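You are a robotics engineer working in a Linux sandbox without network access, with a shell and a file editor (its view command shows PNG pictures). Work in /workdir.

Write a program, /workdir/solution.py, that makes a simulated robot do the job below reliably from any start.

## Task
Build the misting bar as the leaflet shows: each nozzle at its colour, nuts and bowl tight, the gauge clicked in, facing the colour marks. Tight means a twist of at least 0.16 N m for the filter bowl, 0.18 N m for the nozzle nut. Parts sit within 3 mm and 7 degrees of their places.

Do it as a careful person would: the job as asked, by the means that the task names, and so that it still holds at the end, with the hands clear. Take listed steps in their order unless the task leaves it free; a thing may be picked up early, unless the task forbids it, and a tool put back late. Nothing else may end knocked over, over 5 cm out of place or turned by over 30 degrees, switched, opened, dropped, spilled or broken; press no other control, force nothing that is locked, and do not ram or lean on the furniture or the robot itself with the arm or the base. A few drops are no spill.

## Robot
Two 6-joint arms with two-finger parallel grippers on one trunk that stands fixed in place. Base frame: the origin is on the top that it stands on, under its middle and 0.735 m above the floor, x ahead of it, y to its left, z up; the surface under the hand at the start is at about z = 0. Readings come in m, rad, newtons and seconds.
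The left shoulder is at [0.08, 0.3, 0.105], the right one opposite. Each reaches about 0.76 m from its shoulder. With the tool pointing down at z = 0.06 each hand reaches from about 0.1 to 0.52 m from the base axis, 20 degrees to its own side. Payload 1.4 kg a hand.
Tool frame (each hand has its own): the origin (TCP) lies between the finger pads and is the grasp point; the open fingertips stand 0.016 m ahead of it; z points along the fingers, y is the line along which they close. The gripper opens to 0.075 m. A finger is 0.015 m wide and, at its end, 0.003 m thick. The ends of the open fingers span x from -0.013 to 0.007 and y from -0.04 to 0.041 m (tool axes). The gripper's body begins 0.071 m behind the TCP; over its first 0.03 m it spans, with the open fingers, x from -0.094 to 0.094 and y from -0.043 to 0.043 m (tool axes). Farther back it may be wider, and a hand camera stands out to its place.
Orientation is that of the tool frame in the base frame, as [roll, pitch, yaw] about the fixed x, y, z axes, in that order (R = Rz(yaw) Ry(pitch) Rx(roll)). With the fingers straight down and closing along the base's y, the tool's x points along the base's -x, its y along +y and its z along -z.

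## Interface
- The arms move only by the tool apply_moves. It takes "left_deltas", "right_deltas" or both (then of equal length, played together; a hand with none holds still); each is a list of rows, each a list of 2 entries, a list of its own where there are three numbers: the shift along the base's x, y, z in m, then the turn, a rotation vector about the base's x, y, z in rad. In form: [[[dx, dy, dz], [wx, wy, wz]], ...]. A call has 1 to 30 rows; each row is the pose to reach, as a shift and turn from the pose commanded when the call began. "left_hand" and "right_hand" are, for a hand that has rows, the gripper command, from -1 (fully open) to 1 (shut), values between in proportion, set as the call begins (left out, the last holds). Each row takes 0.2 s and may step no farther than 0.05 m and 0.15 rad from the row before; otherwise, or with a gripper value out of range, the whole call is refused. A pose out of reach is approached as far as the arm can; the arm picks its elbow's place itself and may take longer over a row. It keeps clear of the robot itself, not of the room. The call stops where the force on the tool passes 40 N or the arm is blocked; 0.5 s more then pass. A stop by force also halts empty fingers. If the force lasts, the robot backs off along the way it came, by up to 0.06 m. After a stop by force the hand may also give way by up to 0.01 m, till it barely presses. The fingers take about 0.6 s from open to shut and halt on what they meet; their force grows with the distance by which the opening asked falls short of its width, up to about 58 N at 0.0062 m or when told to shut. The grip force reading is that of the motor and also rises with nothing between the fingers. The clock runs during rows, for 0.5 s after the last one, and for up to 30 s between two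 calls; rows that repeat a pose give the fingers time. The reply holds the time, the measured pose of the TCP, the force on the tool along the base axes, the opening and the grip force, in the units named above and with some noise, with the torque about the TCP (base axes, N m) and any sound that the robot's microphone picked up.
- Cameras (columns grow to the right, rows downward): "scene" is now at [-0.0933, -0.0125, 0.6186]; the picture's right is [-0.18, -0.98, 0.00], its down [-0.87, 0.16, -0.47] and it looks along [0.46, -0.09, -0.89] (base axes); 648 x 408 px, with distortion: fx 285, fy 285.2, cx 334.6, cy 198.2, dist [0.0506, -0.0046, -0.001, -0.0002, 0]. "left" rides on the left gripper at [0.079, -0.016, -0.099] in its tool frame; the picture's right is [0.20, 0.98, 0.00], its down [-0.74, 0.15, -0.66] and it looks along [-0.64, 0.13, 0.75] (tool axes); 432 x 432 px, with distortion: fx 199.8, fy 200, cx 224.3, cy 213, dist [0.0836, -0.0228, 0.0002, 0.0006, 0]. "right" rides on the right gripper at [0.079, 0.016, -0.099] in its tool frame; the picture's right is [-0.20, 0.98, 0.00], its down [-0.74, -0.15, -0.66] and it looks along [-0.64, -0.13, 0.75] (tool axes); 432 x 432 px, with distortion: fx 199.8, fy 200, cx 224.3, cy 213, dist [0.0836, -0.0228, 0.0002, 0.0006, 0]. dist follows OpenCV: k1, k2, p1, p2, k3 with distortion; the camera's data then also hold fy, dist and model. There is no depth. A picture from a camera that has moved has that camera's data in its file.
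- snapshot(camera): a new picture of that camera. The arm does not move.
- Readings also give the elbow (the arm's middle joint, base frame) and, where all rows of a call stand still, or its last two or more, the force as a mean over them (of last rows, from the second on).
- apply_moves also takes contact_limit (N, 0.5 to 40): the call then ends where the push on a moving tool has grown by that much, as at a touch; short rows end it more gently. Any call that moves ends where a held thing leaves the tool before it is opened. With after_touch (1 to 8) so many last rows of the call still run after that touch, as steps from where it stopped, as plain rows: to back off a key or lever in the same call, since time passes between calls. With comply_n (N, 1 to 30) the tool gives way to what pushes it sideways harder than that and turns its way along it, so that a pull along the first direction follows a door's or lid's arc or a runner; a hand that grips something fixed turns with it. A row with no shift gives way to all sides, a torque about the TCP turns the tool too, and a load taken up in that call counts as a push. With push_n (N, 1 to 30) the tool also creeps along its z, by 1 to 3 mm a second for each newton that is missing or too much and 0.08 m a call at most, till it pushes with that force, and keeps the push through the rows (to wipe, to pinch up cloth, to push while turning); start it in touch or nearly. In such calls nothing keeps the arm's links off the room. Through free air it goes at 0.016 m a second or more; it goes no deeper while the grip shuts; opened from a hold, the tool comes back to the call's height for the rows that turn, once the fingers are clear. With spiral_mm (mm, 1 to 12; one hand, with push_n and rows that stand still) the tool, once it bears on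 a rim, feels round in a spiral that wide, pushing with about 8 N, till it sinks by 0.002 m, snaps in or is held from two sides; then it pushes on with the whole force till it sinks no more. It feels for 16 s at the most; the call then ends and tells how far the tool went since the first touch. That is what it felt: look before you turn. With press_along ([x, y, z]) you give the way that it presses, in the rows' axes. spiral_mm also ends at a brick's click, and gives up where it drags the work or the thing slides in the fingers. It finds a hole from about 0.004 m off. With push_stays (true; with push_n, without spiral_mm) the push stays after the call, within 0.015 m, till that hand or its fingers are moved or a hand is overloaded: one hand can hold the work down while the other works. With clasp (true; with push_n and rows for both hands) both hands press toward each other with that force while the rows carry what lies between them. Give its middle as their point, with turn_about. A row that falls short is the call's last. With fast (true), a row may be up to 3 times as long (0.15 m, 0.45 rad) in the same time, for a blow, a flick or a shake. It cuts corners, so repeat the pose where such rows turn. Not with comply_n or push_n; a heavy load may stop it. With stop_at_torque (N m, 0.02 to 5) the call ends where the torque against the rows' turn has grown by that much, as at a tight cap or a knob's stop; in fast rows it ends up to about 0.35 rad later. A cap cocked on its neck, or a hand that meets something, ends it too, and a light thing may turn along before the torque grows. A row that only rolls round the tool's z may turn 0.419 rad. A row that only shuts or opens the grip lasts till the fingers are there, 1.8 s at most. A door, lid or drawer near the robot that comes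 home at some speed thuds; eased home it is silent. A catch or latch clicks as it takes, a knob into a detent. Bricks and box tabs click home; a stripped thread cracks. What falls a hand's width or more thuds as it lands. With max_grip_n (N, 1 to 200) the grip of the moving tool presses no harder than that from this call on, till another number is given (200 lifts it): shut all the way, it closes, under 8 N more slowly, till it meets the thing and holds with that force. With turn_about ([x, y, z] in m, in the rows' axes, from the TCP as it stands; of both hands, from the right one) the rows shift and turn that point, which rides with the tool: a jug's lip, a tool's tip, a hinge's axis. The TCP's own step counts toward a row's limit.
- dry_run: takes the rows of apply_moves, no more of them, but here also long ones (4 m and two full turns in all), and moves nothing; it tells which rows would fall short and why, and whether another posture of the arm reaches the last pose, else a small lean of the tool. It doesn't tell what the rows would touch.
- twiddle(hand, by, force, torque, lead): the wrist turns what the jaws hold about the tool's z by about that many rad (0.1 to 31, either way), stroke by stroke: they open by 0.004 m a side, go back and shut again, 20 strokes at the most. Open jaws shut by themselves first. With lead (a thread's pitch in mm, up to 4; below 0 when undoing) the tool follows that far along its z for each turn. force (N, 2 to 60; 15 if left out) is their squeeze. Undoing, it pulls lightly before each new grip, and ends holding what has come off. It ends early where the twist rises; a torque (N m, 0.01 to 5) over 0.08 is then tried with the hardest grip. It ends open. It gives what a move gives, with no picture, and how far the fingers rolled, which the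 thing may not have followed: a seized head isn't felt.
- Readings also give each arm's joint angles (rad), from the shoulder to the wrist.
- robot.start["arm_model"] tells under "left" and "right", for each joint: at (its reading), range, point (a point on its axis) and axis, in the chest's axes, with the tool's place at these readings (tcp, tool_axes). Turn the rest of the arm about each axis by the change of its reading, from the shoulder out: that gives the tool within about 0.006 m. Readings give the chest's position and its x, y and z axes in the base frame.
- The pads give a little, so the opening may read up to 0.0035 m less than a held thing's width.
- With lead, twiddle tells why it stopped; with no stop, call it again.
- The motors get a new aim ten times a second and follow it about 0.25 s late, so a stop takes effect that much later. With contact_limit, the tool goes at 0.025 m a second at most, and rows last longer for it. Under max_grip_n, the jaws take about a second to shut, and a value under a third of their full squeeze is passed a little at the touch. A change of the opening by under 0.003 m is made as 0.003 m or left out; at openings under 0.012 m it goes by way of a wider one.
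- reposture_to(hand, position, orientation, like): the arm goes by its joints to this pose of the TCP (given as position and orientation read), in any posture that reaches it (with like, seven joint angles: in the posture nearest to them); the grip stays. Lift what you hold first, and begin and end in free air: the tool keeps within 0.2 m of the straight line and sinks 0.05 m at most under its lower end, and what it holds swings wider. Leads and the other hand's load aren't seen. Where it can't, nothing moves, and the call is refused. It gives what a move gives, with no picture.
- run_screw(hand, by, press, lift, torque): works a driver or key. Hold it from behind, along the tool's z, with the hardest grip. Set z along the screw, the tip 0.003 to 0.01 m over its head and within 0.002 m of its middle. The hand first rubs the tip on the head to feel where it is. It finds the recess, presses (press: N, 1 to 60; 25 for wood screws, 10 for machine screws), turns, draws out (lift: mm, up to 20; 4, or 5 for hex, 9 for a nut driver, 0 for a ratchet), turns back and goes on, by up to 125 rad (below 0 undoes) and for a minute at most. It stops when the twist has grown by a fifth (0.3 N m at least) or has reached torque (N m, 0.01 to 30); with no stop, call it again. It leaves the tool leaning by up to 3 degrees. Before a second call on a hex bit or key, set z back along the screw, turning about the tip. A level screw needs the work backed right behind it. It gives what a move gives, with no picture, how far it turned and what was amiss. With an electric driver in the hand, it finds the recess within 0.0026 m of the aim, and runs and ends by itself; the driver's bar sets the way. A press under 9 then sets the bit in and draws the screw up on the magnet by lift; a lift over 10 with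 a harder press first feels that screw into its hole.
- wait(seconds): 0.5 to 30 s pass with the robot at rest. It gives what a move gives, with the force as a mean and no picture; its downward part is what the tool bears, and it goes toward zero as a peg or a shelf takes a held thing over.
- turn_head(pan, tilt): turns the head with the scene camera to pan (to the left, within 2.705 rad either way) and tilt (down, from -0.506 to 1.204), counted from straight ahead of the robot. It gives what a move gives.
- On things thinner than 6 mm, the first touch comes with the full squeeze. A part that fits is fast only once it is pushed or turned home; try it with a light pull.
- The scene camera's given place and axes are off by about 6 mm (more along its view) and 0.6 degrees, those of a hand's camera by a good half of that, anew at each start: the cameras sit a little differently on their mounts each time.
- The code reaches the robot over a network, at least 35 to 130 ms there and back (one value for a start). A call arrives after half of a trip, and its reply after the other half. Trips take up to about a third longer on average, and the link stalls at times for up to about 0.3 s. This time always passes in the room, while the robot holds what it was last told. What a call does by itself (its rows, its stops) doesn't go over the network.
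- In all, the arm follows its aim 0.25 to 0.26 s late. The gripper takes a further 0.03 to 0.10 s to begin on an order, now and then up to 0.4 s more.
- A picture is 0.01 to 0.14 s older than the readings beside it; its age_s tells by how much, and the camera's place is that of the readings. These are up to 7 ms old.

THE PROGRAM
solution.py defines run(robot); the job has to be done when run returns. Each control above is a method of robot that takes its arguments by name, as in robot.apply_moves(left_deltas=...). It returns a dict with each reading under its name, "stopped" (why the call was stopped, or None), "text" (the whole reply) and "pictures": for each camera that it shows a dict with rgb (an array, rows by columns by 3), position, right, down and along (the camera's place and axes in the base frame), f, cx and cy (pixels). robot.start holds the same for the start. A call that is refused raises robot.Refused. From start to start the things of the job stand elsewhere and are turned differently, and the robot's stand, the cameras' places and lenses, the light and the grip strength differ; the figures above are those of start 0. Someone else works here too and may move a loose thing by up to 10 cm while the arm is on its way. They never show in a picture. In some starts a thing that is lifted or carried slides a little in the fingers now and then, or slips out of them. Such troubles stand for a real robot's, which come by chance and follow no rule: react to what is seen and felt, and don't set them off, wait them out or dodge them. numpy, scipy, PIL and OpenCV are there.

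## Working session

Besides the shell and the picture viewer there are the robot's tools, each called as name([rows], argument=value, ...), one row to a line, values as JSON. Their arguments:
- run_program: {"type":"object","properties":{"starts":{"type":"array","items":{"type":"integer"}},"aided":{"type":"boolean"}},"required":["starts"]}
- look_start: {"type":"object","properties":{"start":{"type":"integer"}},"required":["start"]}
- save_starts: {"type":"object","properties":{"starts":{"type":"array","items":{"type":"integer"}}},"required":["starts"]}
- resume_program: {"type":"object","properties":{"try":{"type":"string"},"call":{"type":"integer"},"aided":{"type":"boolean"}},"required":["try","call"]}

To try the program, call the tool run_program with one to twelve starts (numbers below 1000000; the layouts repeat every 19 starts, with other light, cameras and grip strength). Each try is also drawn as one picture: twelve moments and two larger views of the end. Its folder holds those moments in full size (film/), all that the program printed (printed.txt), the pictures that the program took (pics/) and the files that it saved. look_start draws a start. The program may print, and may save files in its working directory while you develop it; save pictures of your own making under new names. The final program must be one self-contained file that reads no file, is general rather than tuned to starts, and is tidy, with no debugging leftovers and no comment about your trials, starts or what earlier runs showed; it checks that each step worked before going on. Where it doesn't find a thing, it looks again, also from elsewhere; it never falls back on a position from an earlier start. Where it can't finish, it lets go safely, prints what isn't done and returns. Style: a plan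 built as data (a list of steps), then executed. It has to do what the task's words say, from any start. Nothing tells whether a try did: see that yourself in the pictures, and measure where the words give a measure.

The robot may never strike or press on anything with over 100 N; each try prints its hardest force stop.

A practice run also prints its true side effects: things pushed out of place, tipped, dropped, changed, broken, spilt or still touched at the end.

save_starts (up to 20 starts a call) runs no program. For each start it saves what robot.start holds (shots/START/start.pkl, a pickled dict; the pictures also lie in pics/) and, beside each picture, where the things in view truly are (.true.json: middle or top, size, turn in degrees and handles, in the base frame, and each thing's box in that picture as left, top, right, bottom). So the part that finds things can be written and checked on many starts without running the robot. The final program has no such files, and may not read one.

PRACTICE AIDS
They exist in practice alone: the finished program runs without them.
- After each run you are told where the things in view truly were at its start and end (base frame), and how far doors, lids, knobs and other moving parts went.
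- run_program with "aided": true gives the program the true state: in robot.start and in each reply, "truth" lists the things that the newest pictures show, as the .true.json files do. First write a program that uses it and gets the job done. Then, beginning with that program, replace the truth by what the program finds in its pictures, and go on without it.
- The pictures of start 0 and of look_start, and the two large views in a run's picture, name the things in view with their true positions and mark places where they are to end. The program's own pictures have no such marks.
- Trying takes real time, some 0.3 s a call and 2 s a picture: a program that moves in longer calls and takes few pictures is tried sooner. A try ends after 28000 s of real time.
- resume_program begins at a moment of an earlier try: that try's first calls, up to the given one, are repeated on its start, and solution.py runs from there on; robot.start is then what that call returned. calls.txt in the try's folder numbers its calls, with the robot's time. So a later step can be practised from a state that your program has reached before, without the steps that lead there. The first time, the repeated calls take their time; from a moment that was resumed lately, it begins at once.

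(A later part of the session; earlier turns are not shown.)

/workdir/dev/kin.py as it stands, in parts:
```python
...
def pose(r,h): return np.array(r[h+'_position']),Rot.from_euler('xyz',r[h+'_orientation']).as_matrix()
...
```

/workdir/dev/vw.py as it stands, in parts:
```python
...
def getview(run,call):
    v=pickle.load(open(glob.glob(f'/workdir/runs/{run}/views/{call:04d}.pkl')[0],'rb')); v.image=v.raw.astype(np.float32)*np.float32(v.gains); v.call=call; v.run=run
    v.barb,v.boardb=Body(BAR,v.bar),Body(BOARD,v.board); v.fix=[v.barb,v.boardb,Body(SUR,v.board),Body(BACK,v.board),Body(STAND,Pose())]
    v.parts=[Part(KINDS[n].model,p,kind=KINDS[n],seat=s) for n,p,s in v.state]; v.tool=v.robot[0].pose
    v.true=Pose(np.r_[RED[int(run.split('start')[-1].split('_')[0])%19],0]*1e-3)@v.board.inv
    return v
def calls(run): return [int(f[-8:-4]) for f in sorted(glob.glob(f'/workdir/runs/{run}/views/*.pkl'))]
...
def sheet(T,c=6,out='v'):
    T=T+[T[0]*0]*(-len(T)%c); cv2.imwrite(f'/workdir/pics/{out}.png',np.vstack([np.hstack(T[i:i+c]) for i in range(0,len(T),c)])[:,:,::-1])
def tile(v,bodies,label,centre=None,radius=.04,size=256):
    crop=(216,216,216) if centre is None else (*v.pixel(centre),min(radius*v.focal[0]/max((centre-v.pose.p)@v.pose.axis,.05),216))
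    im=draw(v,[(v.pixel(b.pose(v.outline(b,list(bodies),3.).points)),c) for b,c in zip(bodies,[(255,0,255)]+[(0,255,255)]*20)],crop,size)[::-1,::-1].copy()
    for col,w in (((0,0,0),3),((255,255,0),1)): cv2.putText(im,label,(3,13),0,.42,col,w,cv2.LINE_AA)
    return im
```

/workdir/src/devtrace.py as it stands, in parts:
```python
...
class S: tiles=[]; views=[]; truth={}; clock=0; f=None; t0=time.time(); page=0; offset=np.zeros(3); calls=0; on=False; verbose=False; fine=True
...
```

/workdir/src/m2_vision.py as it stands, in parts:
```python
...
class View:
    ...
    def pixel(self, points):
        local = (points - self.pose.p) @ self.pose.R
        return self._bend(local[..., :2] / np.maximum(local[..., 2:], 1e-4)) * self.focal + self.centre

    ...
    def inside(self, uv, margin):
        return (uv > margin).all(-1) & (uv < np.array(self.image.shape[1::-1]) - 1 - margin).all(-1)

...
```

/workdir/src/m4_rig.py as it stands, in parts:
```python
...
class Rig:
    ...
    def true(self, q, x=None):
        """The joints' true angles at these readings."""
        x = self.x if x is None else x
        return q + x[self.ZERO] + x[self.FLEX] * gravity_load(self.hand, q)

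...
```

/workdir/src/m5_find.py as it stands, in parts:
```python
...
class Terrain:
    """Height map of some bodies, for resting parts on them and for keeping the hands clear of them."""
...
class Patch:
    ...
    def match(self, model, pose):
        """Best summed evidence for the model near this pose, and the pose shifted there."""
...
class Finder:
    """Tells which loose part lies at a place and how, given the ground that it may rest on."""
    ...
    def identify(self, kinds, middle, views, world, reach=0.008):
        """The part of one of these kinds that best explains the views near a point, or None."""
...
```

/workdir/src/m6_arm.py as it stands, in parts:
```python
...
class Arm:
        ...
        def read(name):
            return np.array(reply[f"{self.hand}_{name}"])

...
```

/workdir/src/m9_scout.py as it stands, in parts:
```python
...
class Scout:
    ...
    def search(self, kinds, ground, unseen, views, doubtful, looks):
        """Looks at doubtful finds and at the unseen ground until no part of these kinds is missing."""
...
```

```bash
cd /workdir; grep -n "=====\|!!!\|GONE\|inspect" runs/019_start57/log.txt | sed -n 1,60p | cut -c1-210
```

```text
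1:[0 0s c1] ===== survey
58:[79 225s c70] ===== screen in the filter head
63:[81 230s c73] !!! the screen is not where it was
64:[81 230s c73] ===== screen in the filter head
123:[134 321s c85] inspect 1 1.19 [ 1.  -1.1 -0.7] True screen [376.9 119.4  94.3] tip 1 | err [ 1.9 -0.6 -0.7] tilt 0 yaw 0.0 true [375. 120.  95.]
124:[134 321s c85] ===== bowl screwed over the screen
203:[217 468s c108] inspect 1 0.49 [ 0.5 -0.1  0.6] True bowl [376.4 120.2 107.1] tip 0 | err [1.4 0.2 0.1] tilt 0 yaw 74.0 true [375. 120. 107.]
206:[219 473s c109] inspect 1 0.49 [ 0.5 -0.1  0.6] True bowl [376.4 120.2 107.1] tip 0 | err [1.4 0.2 0.1] tilt 0 yaw 74.0 true [375. 120. 107.]
208:[221 478s c111] inspect 2 0.65 [0.1 0.1 0.7] True bowl [376.3 120.1 107.2] tip 0 | err [1.3 0.1 0.2] tilt 0 yaw 74.0 true [375. 120. 107.]
209:[221 478s c111] ===== bowl screwed over the screen
235:[254 594s c112] ===== strainer in the red port
267:[282 636s c118] inspect 1 0.78 [ 0.  -0.  10.3] False strainer [376.2  -7.9  83.5] tip 1 | err [ 5.2 -4.9 -6.5] tilt 0 yaw -147.0 true [371.  -3.  90.]
269:[284 641s c119] inspect 2 0.34 [ 0.2 -0.1 10.1] False strainer [376.3  -8.   83.4] tip 1 | err [ 5.3 -5.  -6.6] tilt 0 yaw -147.0 true [371.  -3.  90.]
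271:[286 645s c121] inspect 3 0.26 [ 0.  -0.1 10.3] False strainer [376.1  -7.9  83.6] tip 1 | err [ 5.1 -4.9 -6.4] tilt 0 yaw -147.0 true [371.  -3.  90.]
272:[286 645s c121] ===== strainer in the yellow port
305:[317 694s c125] inspect 1 0.92 [ 0.1  0.1 -0.8] True strainer [375.9 -63.8  72.5] tip 1 | err [ 1.9  0.2 -1.5] tilt 0 yaw 43.0 true [374. -64.  74.]
306:[317 694s c125] ===== strainer in the green port
345:[348 742s c131] inspect 1 0.22 [0.  0.1 0. ] True strainer [ 376.1 -119.9   73.3] tip 0 | err [ -5.9  -2.9 -10.7] tilt 86 yaw 114.0 true [ 382. -117.   84.]
347:[350 747s c132] inspect 2 -0.00 [0.1 0.  0.3] True strainer [ 376.  -119.8   73.5] tip 1 | err [ -6.   -2.8 -10.5] tilt 86 yaw 114.0 true [ 382. -117.   84.]
348:[350 747s c132] !!! the strainer is not in its place
349:[350 747s c132] ===== strainer in the green port
353:[356 762s c133] inspect 1 0.27 [-0.  -0.6  5.7] False strainer [ 376.2 -120.9   79. ] tip 2 | err [-5.8 -3.9 -5. ] tilt 86 yaw 114.0 true [ 382. -117.   84.]
355:[358 764s c134] inspect 2 0.12 [ 0.  -0.5  3.8] False strainer [ 376.1 -120.7   77.1] tip 1 | err [-5.9 -3.7 -6.9] tilt 86 yaw 114.0 true [ 382. -117.   84.]
366:[367 780s c136] !!! the strainer cannot be put there as it is held
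371:[375 797s c137] ===== strainer in the green port
375:[380 809s c138] inspect 1 0.24 [-0.1 -0.1 -0.3] True strainer [ 375.9 -120.1   73. ] tip 0 | err [ -6.1  -3.1 -11. ] tilt 86 yaw 114.0 true [ 382. -117.   84.]
377:[382 812s c140] inspect 2 0.08 [-0.1 -0.1  0.2] True strainer [ 375.9 -120.1   73.5] tip 0 | err [ -6.1  -3.1 -10.5] tilt 86 yaw 114.0 true [ 382. -117.   84.]
416:[421 882s c144] inspect 1 1.09 [-0.  -0.1 -1.4] True strainer [ 376.  -120.2   71.9] tip 1 | err [ 2.  -0.2 -2.1] tilt 0 yaw -51.0 true [ 374. -120.   74.]
417:[421 882s c144] ===== strainer in the blue port
429:[436 926s c155] GONE -0.66 strainer [376.   -8.1  73.3] tip 0 | err [  5.   -5.1 -16.7] tilt 0 yaw -147.0 true [371.  -3.  90.]
480:[490 1031s c165] inspect 1 0.77 [ 0.3 -0.  -0. ] True strainer [ 376.6 -175.9   73.2] tip 2 | err [ 1.6 -0.9 -0.8] tilt 0 yaw -122.0 true [ 375. -175.   74.]
481:[490 1031s c165] ===== strainer in the red port
483:[492 1034s c165] inspect 1 0.21 [0.2 0.2 9.8] False strainer [376.3  -7.8  83.1] tip 0 | err [ 5.3 -4.8 -6.9] tilt 0 yaw -147.0 true [371.  -3.  90.]
485:[495 1044s c167] inspect 2 0.02 [-0.6  0.7  4.1] False strainer [375.2  -7.3  77.4] tip 1 | err [  4.2  -4.3 -12.6] tilt 0 yaw -147.0 true [371.  -3.  90.]
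506:[539 1163s c180] !!! the strainer is nowhere to be seen
507:[539 1163s c180] ===== strainer in the red port
509:[542 1172s c181] inspect 1 0.53 [-0.8  0.6  5.4] False strainer [374.7  -7.2  78.6] tip 3 | err [  3.7  -4.2 -11.4] tilt 0 yaw -147.0 true [371.  -3.  90.]
511:[544 1175s c182] inspect 2 0.28 [-0.7  0.7  5.6] False strainer [374.8  -7.1  78.9] tip 3 | err [  3.8  -4.1 -11.1] tilt 0 yaw -147.0 true [371.  -3.  90.]
513:[547 1186s c184] inspect 3 0.18 [-0.7  0.5  5.3] False strainer [374.8  -7.3  78.6] tip 3 | err [  3.8  -4.3 -11.4] tilt 0 yaw -147.0 true [371.  -3.  90.]
534:[588 1292s c200] !!! the strainer is nowhere to be seen
535:[588 1292s c200] ===== strainer in the red port
537:[590 1294s c201] inspect 1 0.85 [-0.9  0.4  8.4] False strainer [374.6  -7.2  81.7] tip 3 | err [ 3.6 -4.2 -8.3] tilt 0 yaw -147.0 true [371.  -3.  90.]
539:[592 1298s c202] inspect 2 0.41 [-0.7  0.5  8.1] False strainer [374.8  -7.2  81.3] tip 4 | err [ 3.8 -4.2 -8.7] tilt 0 yaw -147.0 true [371.  -3.  90.]
541:[596 1314s c204] inspect 3 0.22 [-0.5  0.   7.4] False strainer [374.9  -7.6  80.7] tip 4 | err [ 3.9 -4.6 -9.3] tilt 0 yaw -147.0 true [371.  -3.  90.]
562:[640 1435s c219] !!! the strainer is nowhere to be seen
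563:[640 1435s c219] ===== strainer in the red port
565:[643 1445s c220] inspect 1 0.53 [-1.1  0.6  5.7] False strainer [374.5  -7.1  79. ] tip 3 | err [  3.5  -4.1 -11. ] tilt 0 yaw -147.0 true [371.  -3.  90.]
567:[645 1448s c221] inspect 2 0.28 [-0.9  0.7  5.7] False strainer [374.6  -7.   78.9] tip 3 | err [  3.6  -4.  -11.1] tilt 0 yaw -147.0 true [371.  -3.  90.]
569:[648 1459s c223] inspect 3 0.19 [-1.   0.6  5.4] False strainer [374.6  -7.1  78.6] tip 3 | err [  3.6  -4.1 -11.4] tilt 0 yaw -147.0 true [371.  -3.  90.]
591:[693 1580s c234] !!! the strainer is nowhere to be seen
592:[693 1580s c234] ===== strainer in the red port
594:[695 1584s c235] inspect 1 -0.06 [-0.3  0.5  3.6] False strainer [375.6  -7.2  76.9] tip 2 | err [  4.6  -4.2 -13.1] tilt 0 yaw -147.0 true [371.  -3.  90.]
596:[698 1594s c236] inspect 2 -0.02 [ 0.1  0.3 10.3] False strainer [376.   -7.6  83.5] tip 1 | err [ 5.  -4.6 -6.5] tilt 0 yaw -147.0 true [371.  -3.  90.]
617:[744 1723s c249] !!! the strainer is nowhere to be seen
618:[744 1723s c249] ===== strainer in the red port
620:[746 1728s c250] inspect 1 0.27 [ 0.2  0.1 10. ] False strainer [376.1  -7.9  83.3] tip 0 | err [ 5.1 -4.9 -6.7] tilt 0 yaw -147.0 true [371.  -3.  90.]
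622:[749 1736s c251] inspect 2 0.04 [ 0.1 -0.5  0.3] True strainer [376.1  -8.6  73.6] tip 0 | err [  5.1  -5.6 -16.4] tilt 0 yaw -147.0 true [371.  -3.  90.]
643:[795 1867s c265] !!! the strainer is nowhere to be seen
644:[795 1867s c265] ===== strainer in the red port
646:[797 1872s c265] inspect 1 0.19 [0.1 0.2 9.6] False strainer [376.1  -7.8  82.8] tip 0 | err [ 5.1 -4.8 -7.2] tilt 0 yaw -147.0 true [371.  -3.  90.]
```

```bash
cd /workdir; sed -n '245,271p;318,348p' runs/019_start57/log.txt | cut -c1-200; cat dev/tt.py | head -20
```

```text
[264 608s c114]    doubt hold 0.66 1.0
[264 608s c115] held 0.66 [-0.2  0.2  0.5] [-0.5  2.3  0.1] strainer [309.2 238.7  48.9] tip 1 | err [ 2.2 -0.3 -0.1] tilt 1 yaw -87.0 true [307. 239.  49.]
[266 614s c115] held 0.68 [-0.4  0.1  0. ] [ 0.2 -1.  -0.1] strainer [377.6 -13.  105.1] tip 4 | err [ 1.6 -1.  -0.9] tilt 5 yaw -147.0 true [376. -12. 106.]
[266 614s c115]    sight 0.76 807 [-0.5 -0.1 -0.3] [-0.09  0.18 -0.14]
[266 614s c115]   over [ 2.1 -4.9  0. ] turn 1.6 lean 0 tool 17
[269 616s c116]    doubt hold 0.59 0.6
[269 616s c117] held 0.72 [-3.5  1.1  5.3] [-1.2  0.1 -0.2] strainer [380.  -18.1  90.1] tip 2 | err [ 4.  -5.1 -4.9] tilt 3 yaw -147.0 true [376. -13.  95.]
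[269 616s c117]    sight 0.75 824 [-0.5 -0.6  0.1] [-0.13  0.15 -0.06]
[269 616s c117]   line up [-4.9  9.7] 0.6 tip 2.4
[271 624s c117]    trim [-4.9  9.7] [3, 4] [0.6 0.1] [5] [ 0.1 -0.1] [ 0.1 -0.1]
[274 627s c117] held 0.74 [ 0.2 -0.1 -0.1] [ 0.6  0.3 -0.3] strainer [374.6  -8.9  92.6] tip 1 | err [ 3.6 -5.9 -4.4] tilt 2 yaw -147.0 true [371.  -3.  97.]
[274 627s c117]    sight 0.73 806 [-1.  -1.2  0.5] [-0.15  0.16 -0.18]
[274 627s c117]   line up [ 0.2 -0.6] 2.7 tip 0.8
[274 627s c117]   tap 0
[275 629s c117]     sink 13.4 -0.2 0.7
[276 630s c117]     sink 6.3 0.1 -0.5
[277 632s c117]     sink 6.0 0.7 1.1
[278 633s c118]     sink 5.8 0.6 2.7
[278 633s c118]   sunk 6.2 [-0.4  0.9 -6.2] bearing 2.7 False
[279 633s c118] held 0.69 [-0.2 -0.4  0.1] [ 0.8 -0.5 -0.2] strainer [374.3  -8.9  83.8] tip 1 | err [ 3.3 -5.9 -6.2] tilt 1 yaw -147.0 true [371.  -3.  90.]
[279 633s c118]    sight 0.72 781 [-1.  -1.1 -0.7] [-0.09  0.15 -0.23]
[282 636s c118]    sight 0.72 712 [-1.2 -1.3 -0.1] [-0.11  0.12 -0.27]
[282 636s c118] inspect 1 0.78 [ 0.  -0.  10.3] False strainer [376.2  -7.9  83.5] tip 1 | err [ 5.2 -4.9 -6.5] tilt 0 yaw -147.0 true [371.  -3.  90.]
[284 641s c118]    sight 0.64 483 [0.9 0.7 0.2] [-0.12  0.07 -0.05]
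[284 641s c119] inspect 2 0.34 [ 0.2 -0.1 10.1] False strainer [376.3  -8.   83.4] tip 1 | err [ 5.3 -5.  -6.6] tilt 0 yaw -147.0 true [371.  -3.  90.]
[286 645s c119]    sight 0.69 391 [-0.4 -0.6 -0.7] [-0.07  0.08 -0.04]
[286 645s c121] inspect 3 0.26 [ 0.  -0.1 10.3] False strainer [376.1  -7.9  83.6] tip 1 | err [ 5.1 -4.9 -6.4] tilt 0 yaw -147.0 true [371.  -3.  90.]
[327 713s c128] held 0.62 [-3.1  0.3 -3.5] [  0.2 -10.4   0.1] strainer [ 372.3 -121.3  103.3] tip 10 | err [-5.7 -2.3 -5.7] tilt 41 yaw 137.0 true [ 378. -119.  109.]
[327 713s c129]    sight 0.62 556 [-0.8 -0.1  0.1] [-0.01  0.05  0.02]
[327 713s c129]   over [-5.  -1.2 -0. ] turn 10.9 lean 0 tool 30
[329 716s c129] held 0.53 [-0.1  0.2  0.1] [0.1 0.2 0.1] strainer [ 373.8 -120.5   99.8] tip 1 | err [-4.2 -2.5 -7.2] tilt 51 yaw 134.0 true [ 378. -118.  107.]
[329 716s c129]    sight 0.64 512 [-0.5  0.   0.7] [0.02 0.04 0.06]
[329 716s c129]   over [-1.7 -0.5  0. ] turn 0.3 lean 0 tool 41
[332 719s c129] held 0.50 [-0.7 -0.2  0.2] [ 0.2 -0.2  0.2] strainer [ 371.9 -119.9   92.2] tip 0 | err [-6.1 -2.9 -8.8] tilt 51 yaw 134.0 true [ 378. -117.  101.]
[332 719s c129]    sight 0.62 540 [-1.4 -0.4 -0.2] [-0.    0.06  0.04]
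[332 719s c129]   line up [ 2.7 -0.5] 2.9 tip 0.4
[334 726s c129]    trim [ 2.7 -0.5] [3, 4] [ 0.6 -0. ] [4, 5] [ 0.2 -0. ] [ 0.2 -0. ]
[337 728s c129] held 0.60 [ 0.1  0.2 -0.1] [-0.1  0.2 -0.1] strainer [ 373.2 -120.6   94.9] tip 1 | err [-5.8 -3.6 -8.1] tilt 52 yaw 133.0 true [ 379. -117.  103.]
[337 728s c130]    sight 0.64 534 [-1.7 -0.7  0.3] [-0.    0.05 -0.04]
[337 728s c130]   line up [ 1.1 -0.3] 5.1 tip 0.8
[338 732s c130]    trim [ 1.1 -0.3] [3, 4] [ 0.1 -0.4] [ 0.1 -0.4]
[339 732s c130] held 0.54 [-0.  -0.1 -0.2] [ 0.1 -0.1  0.1] strainer [ 372.8 -120.7   95.2] tip 1 | err [-6.2 -3.7 -7.8] tilt 52 yaw 133.0 true [ 379. -117.  103.]
[339 732s c130]    sight 0.65 531 [-2.  -1.3  0.2] [-0.01  0.04 -0.07]
[339 732s c130]   line up [ 1.1 -0.9] 5.5 tip 0.9
[339 732s c130]   tap 0
[340 733s c130]     sink 16.1 -1.1 0.8
[341 734s c130]     sink 11.8 0.4 0.3
[342 736s c130]     sink 6.0 -1.5 0.3
[343 737s c130]     sink 5.4 1.2 1.3
[344 738s c130]     sink 5.5 -0.6 2.9
[344 738s c130]   sunk 6.5 [-0.   1.8 -6.5] bearing 2.9 False
[345 738s c130] held 0.56 [-0.1 -0.2  0. ] [ 0.  -0.1  0. ] strainer [ 372.2 -119.5   82.9] tip 2 | err [-6.8 -3.5 -8.1] tilt 52 yaw 133.0 true [ 379. -116.   91.]
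[345 738s c130]    sight 0.62 567 [-2.2 -0.8 -0.2] [-0.01  0.07 -0.08]
[348 742s c131]    sight 0.65 514 [-2.5 -1.3  0.3] [-0.03  0.09 -0.1 ]
[348 742s c131] inspect 1 0.22 [0.  0.1 0. ] True strainer [ 376.1 -119.9   73.3] tip 0 | err [ -5.9  -2.9 -10.7] tilt 86 yaw 114.0 true [ 382. -117.   84.]
[350 747s c131]    sight 0.66 233 [-0.3 -0.3 -0.1] [0.  0.1 0. ]
[350 747s c132] inspect 2 -0.00 [0.1 0.  0.3] True strainer [ 376.  -119.8   73.5] tip 1 | err [ -6.   -2.8 -10.5] tilt 86 yaw 114.0 true [ 382. -117.   84.]
[350 747s c132] !!! the strainer is not in its place
# contact sheet of tiles by log line call number range: tt.py RUN first_call last_call [pattern] [cols]
import sys,glob,cv2,numpy as np,re
a=sys.argv[1:]+[None]*5
T=[]
for spec in a[0].split(','):
    r,lo,hi=spec.split(':')
    for f in sorted(glob.glob(f'/workdir/runs/*{r}/tiles/*.jpg')):
        n=f.split('/')[-1].split('_')
        if int(lo)<=int(n[1])<=int(hi) and re.search(a[1] or '',n[2]): T.append(cv2.resize(cv2.imread(f),(256,256)))
c=int(a[2] or 5); print(len(T)); T=T[:25]; T+=[T[0]*0]*(-len(T)%c)
cv2.imwrite('/workdir/pics/v.png',np.vstack([np.hstack(T[i:i+c]) for i in range(0,len(T),c)]))
```

```bash
cd /workdir; python dev/tt.py "019_start57:262:286,019_start57:322:350" "held|hover|inspect" 5; sed -n '312,319p' runs/019_start57/log.txt | cut -c1-200
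```

```text
27
[322 703s c126]     sink 0.1 -0.1 -0.8
[322 703s c126] pick at [0.3 0.3 0.1] [-1.   1.  -0.8]
[323 704s c126] gripped 0.0175 0.0178
[325 706s c126]    doubt hold 0.35 0.5
[325 706s c127] held 0.35 [0.4 0.  0.3] [0.1 0.1 0.1] strainer [178.5 197.6  39.7] tip 41 | err [ 8.5 -3.4 -1.3] tilt 4 yaw -76.0 true [170. 201.  41.]
[327 713s c127]    doubt hold 0.48 1.3
[327 713s c128] held 0.62 [-3.1  0.3 -3.5] [  0.2 -10.4   0.1] strainer [ 372.3 -121.3  103.3] tip 10 | err [-5.7 -2.3 -5.7] tilt 41 yaw 137.0 true [ 378. -119.  109.]
[327 713s c129]    sight 0.62 556 [-0.8 -0.1  0.1] [-0.01  0.05  0.02]
```

View /workdir/pics/v.png

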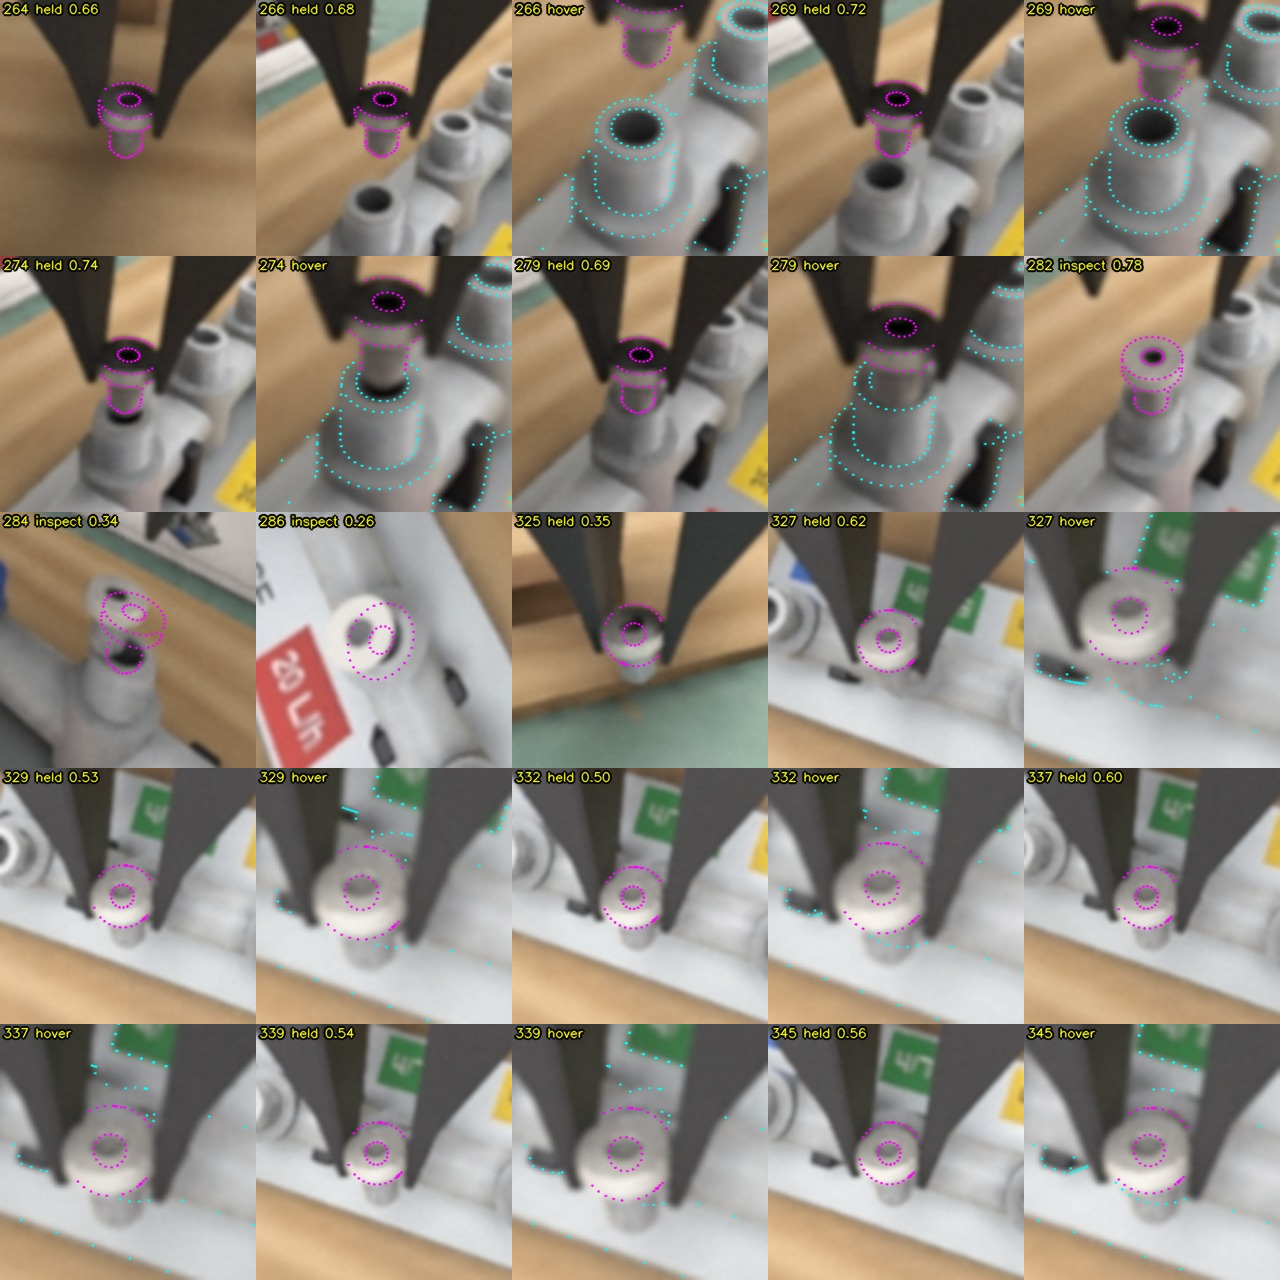

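```bash
cd /workdir; cat > dev/hs.py <<'EOF'
# held statistics: big shifts or big errors
import sys,re,glob,numpy as np
num=r'\[([^\]]*)\]'
for f in sorted(glob.glob(f'/workdir/runs/{sys.argv[1]}*/log.txt')):
    last=None
    for l in open(f):
        if 'gripped' in l: last=None
        m=re.match(r'\[(\d+) .*?\] held ([\d.]+) '+num+' '+num+r' (.*?) '+num+r' tip (\d+) \| err '+num+r' tilt (\d+)',l)
        if not m: continue
        sh,tu,err=(np.array(m[i].split(),float) for i in (3,4,8)); de=err-(last if last is not None else 0); dt=int(m[7])-int(m[9])
        if np.linalg.norm(sh)>2.5 or abs(tu).max()>6 or np.linalg.norm(de)>4 and np.linalg.norm(err)>4 or last is None and abs(dt)>8:
            print(f.split('/')[-2][-2:],m[1],'F' if last is None else ' ',m[5],m[2],'shift',sh,'turn',tu,'err',err,'dtilt',dt)
        last=err
EOF
python dev/hs.py 019 | cut -c1-150; echo; python - <<'EOF'
import re,glob,collections
D=collections.defaultdict(list)
for f in sorted(glob.glob('/workdir/runs/019*/log.txt')):
    L=open(f).read().split('\n'); step=''; leg=''
    for i,l in enumerate(L):
        if '=====' in l: step=l.split('===== ')[1]
        if '--- leg' in l: leg='goal' if l.endswith('goal') else 'way'
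        m=re.search(r'sunk ([-\d.]+)',l)
        if m: D[(re.sub('red |yellow |green |blue ','',step).split()[0],leg)].append(float(m[1]))
for k,v in D.items(): print(k,sorted(round(x) for x in v))
EOF
sed -n '306,312p' runs/019_start57/log.txt | cut -c1-200; grep "found.*strainer" runs/019_start57/log.txt | head -5 | cut -c1-200
```

```text
57 269   strainer 0.72 shift [-3.5  1.1  5.3] turn [-1.2  0.1 -0.2] err [ 4.  -5.1 -4.9] dtilt -1
57 325 F strainer 0.35 shift [0.4 0.  0.3] turn [0.1 0.1 0.1] err [ 8.5 -3.4 -1.3] dtilt 37
57 327   strainer 0.62 shift [-3.1  0.3 -3.5] turn [  0.2 -10.4   0.1] err [-5.7 -2.3 -5.7] dtilt -31
57 370   strainer 0.71 shift [-2.6  0.1 -1.9] turn [ 0.1 -9.3  0. ] err [ 2.  -1.3  3.2] dtilt 11
57 392 F strainer 0.80 shift [-0.3  0.1  0. ] turn [ 0.  -0.3  0.1] err [-0.8 -4.2  1.1] dtilt 0
57 487   strainer 0.64 shift [ 0.5 -3.3 -0. ] turn [ 6.9  0.9 -6.3] err [-1.5 -2.5 -1.8] dtilt 11
58 208   strainer 0.88 shift [ 0.4  0.4 -0.4] turn [-1.2  0.2  0.3] err [ 3.4  1.9 -3.2] dtilt -2
58 798 F gauge 0.67 shift [-0.2  1.8  2.2] turn [-1.   1.9 -1.4] err [ 2.5  1.6 -2.4] dtilt -2
59 119   bowl 0.81 shift [-0.5 -0.  -0.2] turn [ 0.1 -1.1  0.1] err [1.3 0.6 4.1] dtilt -1
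59 405 F green nozzle 0.72 shift [ 0.4  0.3 -0.6] turn [-0.2 -0.7  0.3] err [ 3.2 -3.8 -0.8] dtilt 1
59 785 F gauge 0.57 shift [-0.1  0.3  2.5] turn [-0.1  1.2  0.3] err [ 2.5  1.7 -2.8] dtilt -2
59 807 F gauge 0.65 shift [-0.3  0.5  1.2] turn [ 0.   1.5 -0.1] err [ 3.3 -3.  -1. ] dtilt -1
60 104   bowl 0.70 shift [ 0.2  0.1 -0.3] turn [ 0.3 -0.1 -0.2] err [ 1.3 -2.3  3.2] dtilt -1
60 119 F bowl 0.74 shift [ 0.7 -0.2 -2.6] turn [ 1.2 -0.6 -0.2] err [ 2.  -1.6  2.2] dtilt 2
60 223   strainer 0.81 shift [-3.   1.1  4.9] turn [-1.8  1.5  0.1] err [ 6.1 -3.1 -3.8] dtilt -2
62 67 F screen 0.84 shift [ 0.3 -0.1 -2.8] turn [ 0.7 -1.5 -0. ] err [ 1.8 -2.9  2.5] dtilt 2
62 107   bowl 0.86 shift [ 0.2 -0.2  0.7] turn [0.1 1.3 0.2] err [-0.4 -3.5  7.2] dtilt -1
62 319   strainer 0.92 shift [0.5 0.  1.2] turn [-0.4 -0.4  0.1] err [ 3.3  1.2 -3.2] dtilt -3
62 753   gauge 0.65 shift [0.1 0.4 3.4] turn [-0.   3.5 -0.7] err [ 0.2 -2.7  4.2] dtilt -4
62 768 F gauge 0.81 shift [-1.9  1.   0. ] turn [-1.  -1.8 -0.3] err [ 4.4 -3.6  2.9] dtilt 0
62 823   gauge 0.88 shift [-0.1 -0.1  0.3] turn [-0.2  0.2  0.2] err [ 5.2 -2.6  2.7] dtilt -2
62 842   gauge 0.63 shift [-0.4 -2.5  0.4] turn [ 1.7 -0.4 -2.7] err [1.7 1.2 2. ] dtilt 0
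62 859   gauge 0.83 shift [-1.9 -0.6  1.8] turn [ 0.3 -3.3 -0.7] err [3.1 0.8 1.3] dtilt -2
66 223 F strainer 0.82 shift [ 2.5 -0.1 -0.9] turn [0.1 1.8 0. ] err [0.6 2.6 0.9] dtilt -2
66 253 F strainer 0.76 shift [ 2.   0.4 -0.5] turn [-1.7  2.6  0.3] err [2.5 3.6 1. ] dtilt 1
66 255   strainer 0.84 shift [-0.1 -0.  -0.3] turn [-0.5 -0.7  0.1] err [ 3.5  2.9 -2.9] dtilt -2
66 315   strainer 0.94 shift [ 0.1 -0.1 -0.3] turn [ 0.2 -0.  -0.1] err [ 3.7 -0.7 -2.3] dtilt -2
66 431 F green nozzle 0.79 shift [ 0.5 -0.3 -0.4] turn [ 0.2  0.3 -0.1] err [ 3.7 -0.7  1.8] dtilt 0
67 318 F strainer 0.80 shift [-0.3 -0.4 -1.6] turn [-0.2  2.3  0.2] err [1.9 4.  0.3] dtilt 1
67 320   strainer 0.89 shift [ 0.3 -0.3 -0.2] turn [0.2 0.4 0. ] err [ 6.  -0.1 -5. ] dtilt -3
67 882 F gauge 0.75 shift [-6.3  2.3  4.7] turn [-1.1 -1.3 -2.1] err [ 2.1 -7.3 -3.3] dtilt 2
67 884   gauge 0.74 shift [ 1.3  1.4 -0.8] turn [-0.5  0.6 -1.4] err [-0.3  0.9 -5.9] dtilt -1
70 425   strainer 0.82 shift [ 0.1 -0.3 -0. ] turn [ 1.2  0.2 -0.3] err [ 4.2  1.4 -2.3] dtilt -1
71 68 F screen 0.82 shift [1.  0.8 4.2] turn [-0.4  0.2  0.2] err [ 2.   0.4 -0.7] dtilt 2
71 103   bowl 0.78 shift [ 0.4  0.  -0.8] turn [-0.5 -0.5 -0.8] err [ 0.3 -3.5  5.8] dtilt 0
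71 347 F strainer 0.77 shift [3.7 0.5 4.1] turn [-1.3  2.5  0.6] err [-0.8  0.5  0.4] dtilt 1
71 970 F gauge 0.66 shift [-3.5  0.2  4.1] turn [-0.9 -1.2  0.1] err [ 3.6 -1.9 -4.4] dtilt 0
71 991 F gauge 0.81 shift [-1.5  0.5  0.9] turn [-0.3  0.2  0.1] err [2.4 4.8 0.7] dtilt 0
72 110 F screen 0.74 shift [-1.7 -0.6  3. ] turn [ 0.3 -3.6 -0.3] err [ 0.8 -0.3 -1.8] dtilt -4
72 425 F strainer 0.85 shift [1.7 0.1 3.6] turn [ 0.2  0.3 -0.1] err [0.3 3.1 0.2] dtilt 0
72 427   strainer 0.98 shift [ 1.2  0.2 -0.4] turn [-0.6 -7.7  0.3] err [ 2.5 -0.1 -0.4] dtilt -2
72 914 F gauge 0.64 shift [-0.8  1.   2.2] turn [-0.1  2.6 -0.9] err [ 2.4  2.4 -3.2] dtilt -2
72 934 F gauge 0.92 shift [-1.5 -0.   1.3] turn [ 0.2 -0.4  0.3] err [ 2.  -4.5  0.4] dtilt 1
73 103   bowl 0.99 shift [-0.2 -0.3 -0.4] turn [ 0.2 -0.7  0.3] err [ 1.  -0.9  5.4] dtilt 0
73 230 F strainer 0.79 shift [ 2.5 -0.  -0.9] turn [-1.2  2.4  0.3] err [1.  2.  1.2] dtilt 0
73 712   nut 0.82 shift [-0.3  0.1  0.2] turn [-0.2 -0.7  0.1] err [-0.8 -1.3  4. ] dtilt 1
73 727 F nut 0.76 shift [ 2.  -0.2 -1.6] turn [-0.2  0.3  0. ] err [1.6 0.4 1.7] dtilt 0
73 795 F gauge 0.56 shift [-1.6  0.1  3. ] turn [-0.1  2.9  0.2] err [ 2.4  1.5 -4.7] dtilt -2
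73 816 F gauge 0.79 shift [-2.2 -0.9  1.1] turn [ 1.2 -0.7  1. ] err [ 3.2 -4.7  2. ] dtilt 2
74 77 F screen 0.76 shift [ 3.8  0.  -4.5] turn [0.2 0.6 0.1] err [-0.5  0.5  5. ] dtilt 0
74 96 F screen 0.85 shift [ 0.8  0.2 -2. ] turn [ 0.2 -0.9  0. ] err [ 1.2 -2.6  0.8] dtilt -177
74 139   bowl 0.89 shift [-0.2  0.2  0.3] turn [ 0.   0.2 -0. ] err [ 0.2 -2.   5.2] dtilt -1
74 837 F gauge 0.79 shift [-3.9  1.1  5.8] turn [ 0.2  3.6 -1.4] err [ 0.3 -1.8 -4.9] dtilt -4
74 856 F gauge 0.78 shift [-0.4  0.3  0.2] turn [ 0.1 -0.6  0.1] err [ 3.2 -4.6 -0.1] dtilt 1

('screen', 'goal') [0, 1, 1, 1, 1, 2, 2, 2, 2, 3, 9, 9, 10, 10, 10, 10, 11, 11, 11, 11, 11, 12]
('bowl', 'goal') [-1, 0, 0, 0, 0, 0, 0, 1, 1, 1, 1, 1, 1, 1, 1, 1, 2, 2, 2, 2, 2, 2, 2, 2, 2, 2, 2, 2, 2, 2, 3, 3]
('strainer', 'goal') [-1, 3, 3, 3, 4, 4, 4, 4, 4, 4, 5, 5, 5, 5, 6, 6, 6, 7, 7, 7, 8, 8, 8, 8, 8, 8, 9, 9, 9, 9, 9, 9, 10, 10, 10, 10, 10, 10, 10, 10, 10, 10, 10, 10, 10, 10, 11, 11, 11, 11, 11, 12, 12, 12, 12, 12, 12, 13, 13]
('nozzle', 'way') [0, 1, 1, 2, 2, 2, 2, 3, 3, 4]
('nozzle', 'goal') [-8, 3, 3, 3, 3, 4, 4, 4, 4, 4, 4, 4, 4, 4, 4, 4, 4, 4, 4, 4, 4, 4, 4, 4, 4, 4, 4, 4, 4, 4, 4, 5, 5, 5, 5, 5, 5, 5, 5, 5, 5]
('nut', 'goal') [-4, 2, 2, 2, 3, 3, 3, 3, 3, 3, 3, 3, 3, 3, 3, 3, 3, 3, 3, 3, 3, 3, 3, 3, 3, 3, 3, 3, 3, 3, 3, 3, 3, 3, 3, 3, 3, 3, 3, 3, 3, 4, 4, 4, 4, 4, 4, 4, 4, 4, 4, 4, 4, 4, 4, 6]
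('gauge', 'way') [0, 1, 1, 1, 3, 3, 3, 3, 3, 3, 3, 4, 4, 4, 4, 4, 4, 10, 11, 11, 12, 12, 12, 13, 13, 13]
('gauge', 'goal') [1, 10, 10, 10, 10, 10, 10, 11, 11, 11]
('strainer', 'way') [4, 9, 9, 10, 11]
[317 694s c125] ===== strainer in the green port
[317 694s c126] --- leg left tilt -30 style 1 (0, 0) total 2.0 [ 0.82 -0.33  2.5   0.91  1.73  0.4 ] goal
[319 698s c126] cal left 0.71 379 [2.9] 18 2 
[319 698s c126] recheck 1.53 strainer [177.7 199.3   9.6] tip 39 | err [ 9.7 -2.7 -1.4] tilt 0 yaw -76.0 true [168. 202.  11.]
[321 701s c126] last 0.63 strainer [177.9 198.6   9.7] tip 40 | err [ 9.9 -3.4 -1.3] tilt 0 yaw -76.0 true [168. 202.  11.]
[321 701s c126]    trim [ 0.2 -0.7] [ 0.2 -0.7]
[322 703s c126]     sink 0.1 -0.1 -0.8
[57 140s c35] found 1.82 strainer [307.3 239.   19.4] tip 0 | err [ 0.3  0.  -0.6] tilt 0 yaw -88.0 true [307. 239.  20.]
[57 140s c40] found 0.97 strainer [191.8 315.7  19.6] tip 0 | err [-1.2  1.7 -0.4] tilt 0 yaw -158.0 true [193. 314.  20.]
[57 140s c41] found 1.52 strainer [176.4 201.3   9.8] tip 39 | err [ 8.4 -0.7 -1.2] tilt 0 yaw -76.0 true [168. 202.  11.]
[57 140s c42] found 1.19 strainer [203.4 200.   20.1] tip 0 | err [1.4 0.  0.1] tilt 0 yaw 98.0 true [202. 200.  20.]
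[59 175s c63] found 1.39 strainer [192.9 313.6  19. ] tip 0 | err [-0.1 -0.4 -1. ] tilt 0 yaw -158.0 true [193. 314.  20.]
```

```bash
cd /workdir; cat dev/vw.py; sed -n '/^def keep/,/^$/p' src/devtrace.py; sed -n '/^def presence/,/^class Finder/p;/^class Finder/,/def turn_stem/p' src/m5_find.py | cut -c1-190 | head -150
```

```text
# saved views of a run
import os; os.environ['OMP_NUM_THREADS']='1'
import sys,glob,time,types; sys.path.insert(0,'/workdir/src')
from mb_job import *
KINDS={k.name:k for k in KIT}; BAR,BOARD,SUR,BACK,STAND=bar_model(),board_model(),surroundings_model(),backdrop_model(),stand_model()
def getview(run,call):
    v=pickle.load(open(glob.glob(f'/workdir/runs/{run}/views/{call:04d}.pkl')[0],'rb')); v.image=v.raw.astype(np.float32)*np.float32(v.gains); v.call=call; v.run=run
    v.barb,v.boardb=Body(BAR,v.bar),Body(BOARD,v.board); v.fix=[v.barb,v.boardb,Body(SUR,v.board),Body(BACK,v.board),Body(STAND,Pose())]
    v.parts=[Part(KINDS[n].model,p,kind=KINDS[n],seat=s) for n,p,s in v.state]; v.tool=v.robot[0].pose
    v.true=Pose(np.r_[RED[int(run.split('start')[-1].split('_')[0])%19],0]*1e-3)@v.board.inv
    return v
def calls(run): return [int(f[-8:-4]) for f in sorted(glob.glob(f'/workdir/runs/{run}/views/*.pkl'))]
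def truth(v,name): return [t for t in v.truth.values() if NAME.get(t['name'],t['name'].replace('mist ',''))==name]
def sheet(T,c=6,out='v'):
    T=T+[T[0]*0]*(-len(T)%c); cv2.imwrite(f'/workdir/pics/{out}.png',np.vstack([np.hstack(T[i:i+c]) for i in range(0,len(T),c)])[:,:,::-1])
def tile(v,bodies,label,centre=None,radius=.04,size=256):
    crop=(216,216,216) if centre is None else (*v.pixel(centre),min(radius*v.focal[0]/max((centre-v.pose.p)@v.pose.axis,.05),216))
    im=draw(v,[(v.pixel(b.pose(v.outline(b,list(bodies),3.).points)),c) for b,c in zip(bodies,[(255,0,255)]+[(0,255,255)]*20)],crop,size)[::-1,::-1].copy()
    for col,w in (((0,0,0),3),((255,255,0),1)): cv2.putText(im,label,(3,13),0,.42,col,w,cv2.LINE_AA)
    return im
def keep(v):
    if not S.on: return
    os.makedirs('views',exist_ok=True); w=copy.copy(v); w.arm=None; w.hand=v.arm.hand; w.width=v.arm.width; w.image=None; w.raw=S.raw; w.gains=(v.image.sum((0,1))/S.raw.sum((0,1),dtype=np.float64)); w.truth=dict(S.seen); w.x=v.arm.rig.x.copy(); w.mount=v.arm.rig.mount
    w.state=[(p.kind.name,p.pose,p.seat) for p in S.bench.parts]; w.bar=S.bench.bar.pose; w.board=S.bench.board.pose; w.held=(v.arm.part.kind.name,v.arm.in_hand) if v.arm.part else None; w.offset=S.offset
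    pickle.dump(w,open(f'views/{S.calls:04d}.pkl','wb'))
NAME={'thimble strainer':'strainer','nozzle nut':'nut','filter screen':'screen','filter bowl':'bowl','pressure gauge':'gauge'}
RED=[(376,-8),(376,-58),(326,-58),(326,42),(376,42),(376,-58),(326,242),(376,-108),(376,-8),(376,-108),(376,-108),(376,-108),(376,-8),(376,192),(376,-8),(376,42),(376,-58),(376,-108),(376,-108)]
def to_true(): return Pose(np.r_[RED[int(os.getcwd().split('start')[-1].split('_')[0])%19],0]*1e-3)@S.bench.board.pose.inv
def compare(tag,part,pose=None):
    if not S.on: return
    pose=to_true()@(pose or part.pose); m=pose(part.model.centre); T=[t for t in list(S.seen.values())+list(S.truth.values()) if NAME.get(t['name'],t['name'].replace('mist ',''))==part.kind.name]
    t=min(T,key=lambda t:norm(np.array(t['centre'])-m)+(0 if t in S.seen.values() else .03)) if T else None
    log(tag,part.kind.name,mm(m),'tip %.0f'%(angle_between(pose.axis,Z)/DEG),*(('| err',mm(m-t['centre']),'tilt',t['tilt'],'yaw',t['yaw'],'true',mm(t['centre'])) if t else ()))
class Spy:
    def __init__(s,robot):
        S.robot=s; s.robot=robot; s.start=robot.start; s.Refused=robot.Refused; S.on=True; S.seen={}; s.take(robot.start)
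    def take(s,r):
        S.clock=r.get('clock',S.clock)
        if r.get('pictures'):
            S.raw=list(r['pictures'].values())[0]['rgb']; T=r.get('truth') or []
            S.seen={i:t for i,t in enumerate(T)}
            for t in T: S.truth[t['name'],round(t['centre'][0],2),round(t['centre'][1],2)]=t
    def __getattr__(s,n):
        def f(**k):
            r=getattr(s.robot,n)(**k); S.calls+=1; s.take(r); S.last=r
            extra=[l for l in r.get('text','').split('\n') if l and l.split(':')[0] not in s.start and not l.startswith(('left_','right_','stop')) and 'joints allow' not in l]
            if r.get('stopped') or (extra and n!='snapshot'): log('  <'+n+'>',(r.get('stopped') or '').split('; the comm')[0],' / '.join(extra)[:300])
            return r
        return f
S.rec=[]
def record(arm):
    if S.on: S.rec.append((S.calls,arm.hand,arm.aim.copy(),arm.q.copy(),arm.force,arm.moment,arm.width))
def _ids():
    import m8_bench as B
    D={'kind '+k.name:k for k in B.KIT}; D.update({'model '+k.name:k.model for k in B.KIT}); D['robot']=S.robot; return D
def checkpoint(job,name):
    if not S.on: return
    log("=====",name)
    if not job.plan: return
    ids={id(v):k for k,v in _ids().items()}; b=job.bench; keep=b._terrain,b.finder; b._terrain=None,None; b.finder=None
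    class P(pickle.Pickler):
        def persistent_id(s,o): return ids.get(id(o))
    os.makedirs('ckpt',exist_ok=True); P(open(f'ckpt/{S.calls:04d}.pkl','wb')).dump((job,S.truth,S.calls)); b._terrain,b.finder=keep
    pickle.dump(S.rec,open('rec.pkl','wb'))
def restore(path):
    ids=_ids()
    class U(pickle.Unpickler):
        def persistent_load(s,k): return ids[k]
    job,S.truth,S.calls=U(open(path,'rb')).load(); S.bench=job.bench; job.bench.move_bar(job.bench.bar.pose); return job
def presence(part, fit, views, world):
    """How well edges and colours together bear out a part where one is expected; about 0.4 divides yes from no."""
    return fit.quality + 0.5 * judge(part, views, world)[1]


class Finder:
class Finder:
    """Tells which loose part lies at a place and how, given the ground that it may rest on."""

    def __init__(self, ground, board):
        self.ground, self.board = ground, board

    def sockets(self, kind):
        """Where the foot of such a part is when it stands in one of its holes on the board."""
        return self.board.pose((np.reshape(kind.sockets, (-1, 4))[:, :3] - kind.stem[0] * Z) * MM)

    def socketed(self, part):
        """If the part stands in one of its holes, its upright pose there and how firmly to believe in that."""
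        upright = part.pose.turned(turn_onto(part.pose.axis, Z), part.middle)
        for place, (*_, bore) in zip(self.sockets(part.kind), part.kind.sockets):
            loose = bore - part.kind.stem[1] > 3
            if part.tip < (24 if loose else 12) * DEG and min(norm((place - p)[:2]) for p in (upright.p, part.pose.p)) < 6 * MM:
                lean = 0.06 if part.kind.round or not loose else 0.2
                return Pose(place, upright.R), (0.002, 0.002, 0.0015, lean, lean, 0.5)
        return None

    def rest_of(self, part):
        """The nearest pose in which the part could be at rest, and how firmly to believe in it."""
        pose = part.pose
        if part.perch:
            return part.perch, (0.002, 0.002, 0.002, 0.06, 0.06, 0.5)
        if socketed := self.socketed(part):
            return socketed
        if part.tip < 5 * DEG:
            upright = pose.turned(turn_onto(pose.axis, Z), part.middle)
            return self.ground.settled(part.model, upright), (0.004, 0.004, 0.0015, 0.03, 0.03, 0.5)
        lying = min((about(Y, tip * DEG)[2] for tip in part.kind.rests), key=lambda up: abs(up[2] - pose.axis[2])
                    - (not part.kind.round) * up @ pose.R[2])
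        if part.kind.round:
            lying = np.r_[unit(pose.R[2, :2]) * abs(lying[0]), lying[2]]
        if angle_between(lying, pose.R[2]) < 12 * DEG:
            pose = pose.turned(turn_onto(pose.R @ lying, Z), part.middle)
            return self.ground.settled(part.model, pose), (0.004, 0.004, 0.0018, 0.05, 0.05, 0.3)
        return self.ground.settled(part.model, pose), (0.004, 0.004, 0.002, 0.12, 0.12, 0.3)

    def refine(self, part, views, world, reaches=((6, 4), (3, 2), (2,))):
        for reach in reaches:
            anchor, sigmas = self.rest_of(part)
            fit = fit_body(part, views, world, stiffness(sigmas), reach, anchor)
        return fit

    def turn_stem(self, pose, patches):
```

```bash
cd /workdir; sed -n '/def guesses/,/def appraise/p' src/m5_find.py | cut -c1-190; sed -n '/^def judge/,/^def presence/p' src/m5_find.py; cat > /tmp/t.py <<'EOF'
import sys; sys.path.insert(0,'/workdir/dev')
from vw import *
S.verbose=True; import m5_find
m5_find.log=lambda *a:print(*a)
run='019_start57'; T=[]
for c in [c for c in calls(run) if c<60 or c in (319,321)]:
    v=getview(run,c); m=v.true.inv(np.array([.168,.202,.011]))
    if not (v.inside(v.pixel(m),15) and norm(m-v.pose.p)<.35): continue
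    F=Finder(Terrain([v.boardb,v.barb]),v.boardb); w=v.fix+[p for p in v.parts if norm(p.middle-m)>.02]
    print(c); p=F.identify([STRAINER],m,[v],w)
    T.append(tile(v,[p] if p else [],f'{c} {p.tip/DEG:.0f} {p.sure:.2f}' if p else str(c),m,.03))
sheet(T,5)
EOF
python /tmp/t.py | cut -c1-120
```

```text
    def guesses(self, kind, patch, middle):
        """For each way of resting, the best matching poses of this kind around a point seen in the patch."""
        def lying(R):
            place = middle
            for _ in range(2):
                pose = self.ground.settled(model, Pose(place - R @ model.centre, R))
                place = view.at_height(view.pixel(middle), pose(model.centre)[2])
            return patch.match(model, pose.shifted(place - pose(model.centre)))

        def best_turn(match, rest, symmetric):
            best = max((match(about(Z, yaw * DEG) @ rest) for yaw in range(0, 1 if symmetric else 360, 30)), key=lambda m: m[0])
            for step in () if symmetric else (15 * DEG, 7.5 * DEG):
                best = max([best] + [match(about(Z, yaw) @ best[1].R) for yaw in (-step, step)], key=lambda m: m[0])
            return best

        view, model = patch.view, kind.model if kind.round else DIAL
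        for tip in kind.rests + (-72, 72) * (not kind.round):
            rest = about(Y, tip * DEG)
            score, pose = best_turn(lying, rest, abs(rest[2, 2 if kind.round else 0]) > 0.99)
            area, pose = (0, pose) if kind.round or score < 3 else self.turn_stem(pose, [patch])
            yield score + area / patch.sample_area(middle), pose
        for socket in self.sockets(kind):
            centre = socket + kind.model.centre
            if norm(view.at_height(view.pixel(middle), centre[2]) - centre) < 0.02 + 0.01 * (not kind.round):
                yield best_turn(lambda R: patch.match(kind.model, Pose(socket, R)), np.eye(3), kind.round)

    def follow_up(self, part, view, world, reach=0.012):
        """Finds a known part again near where it was. Returns how sure that is."""
        score, pose = patch_around(view, world, part.middle, part.model.girth + reach, 40).match(part.model, part.pose)
        if score > 3 and not part.perch:
            part.pose = pose
        self.appraise(part, [view], world)
        return part.sure

    def appraise(self, part, views, world):
def judge(part, views, world):
    """Evidence for the part in square millimetres, its mean per sample, and how ordinary its surroundings look."""
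    others = [b for b in world if b is not part]
    area = total = count = 0
    ordinary = []
    for view in views:
        patch = patch_around(view, others, part.middle, 1.5 * part.model.girth)
        evidence, shown, around = patch.verdict(part.model, part.pose)
        area += evidence * patch.sample_area(part.middle)
        total, count = total + evidence, count + shown
        ordinary.append(around)
    return area / len(views), total / max(count, 8), np.mean(ordinary)


def presence(part, fit, views, world):
16
   app strainer [179.3 201.8  10.6] 0 1 [365.91   0.81   0.99   0.8 ]
   app strainer [185.1 204.7   9.9] 39 1 [372.88   0.84   1.     0.75]
   app strainer [188.5 202.1  10.5] 180 1 [310.38   0.73   1.     0.34]
   app strainer [189.4 205.9  13.2] 76 1 [306.6    0.66   1.     0.44]
20
319
   app strainer [179.8 201.7  10.5] 0 1 [255.3    0.7    0.99   0.72]
   app strainer [187.2 202.2   9.9] 39 1 [271.4    0.83   0.99   0.76]
   app strainer [189.8 202.2  13.8] 76 1 [218.96   0.63   0.99   0.5 ]
   app strainer [189.3 201.2  18.5] 179 1 [135.13   0.41   0.99   0.26]
321
   app strainer [179.6 201.4  10.7] 0 1 [224.19   0.68   0.99   0.62]
   app strainer [186.8 201.7  10.2] 39 1 [237.77   0.77   0.98   0.65]
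   app strainer [190.3 203.5  14. ] 77 1 [199.56   0.67   1.     0.36]
   app strainer [189.2 200.4  18. ] 179 1 [134.05   0.44   1.     0.22]
```

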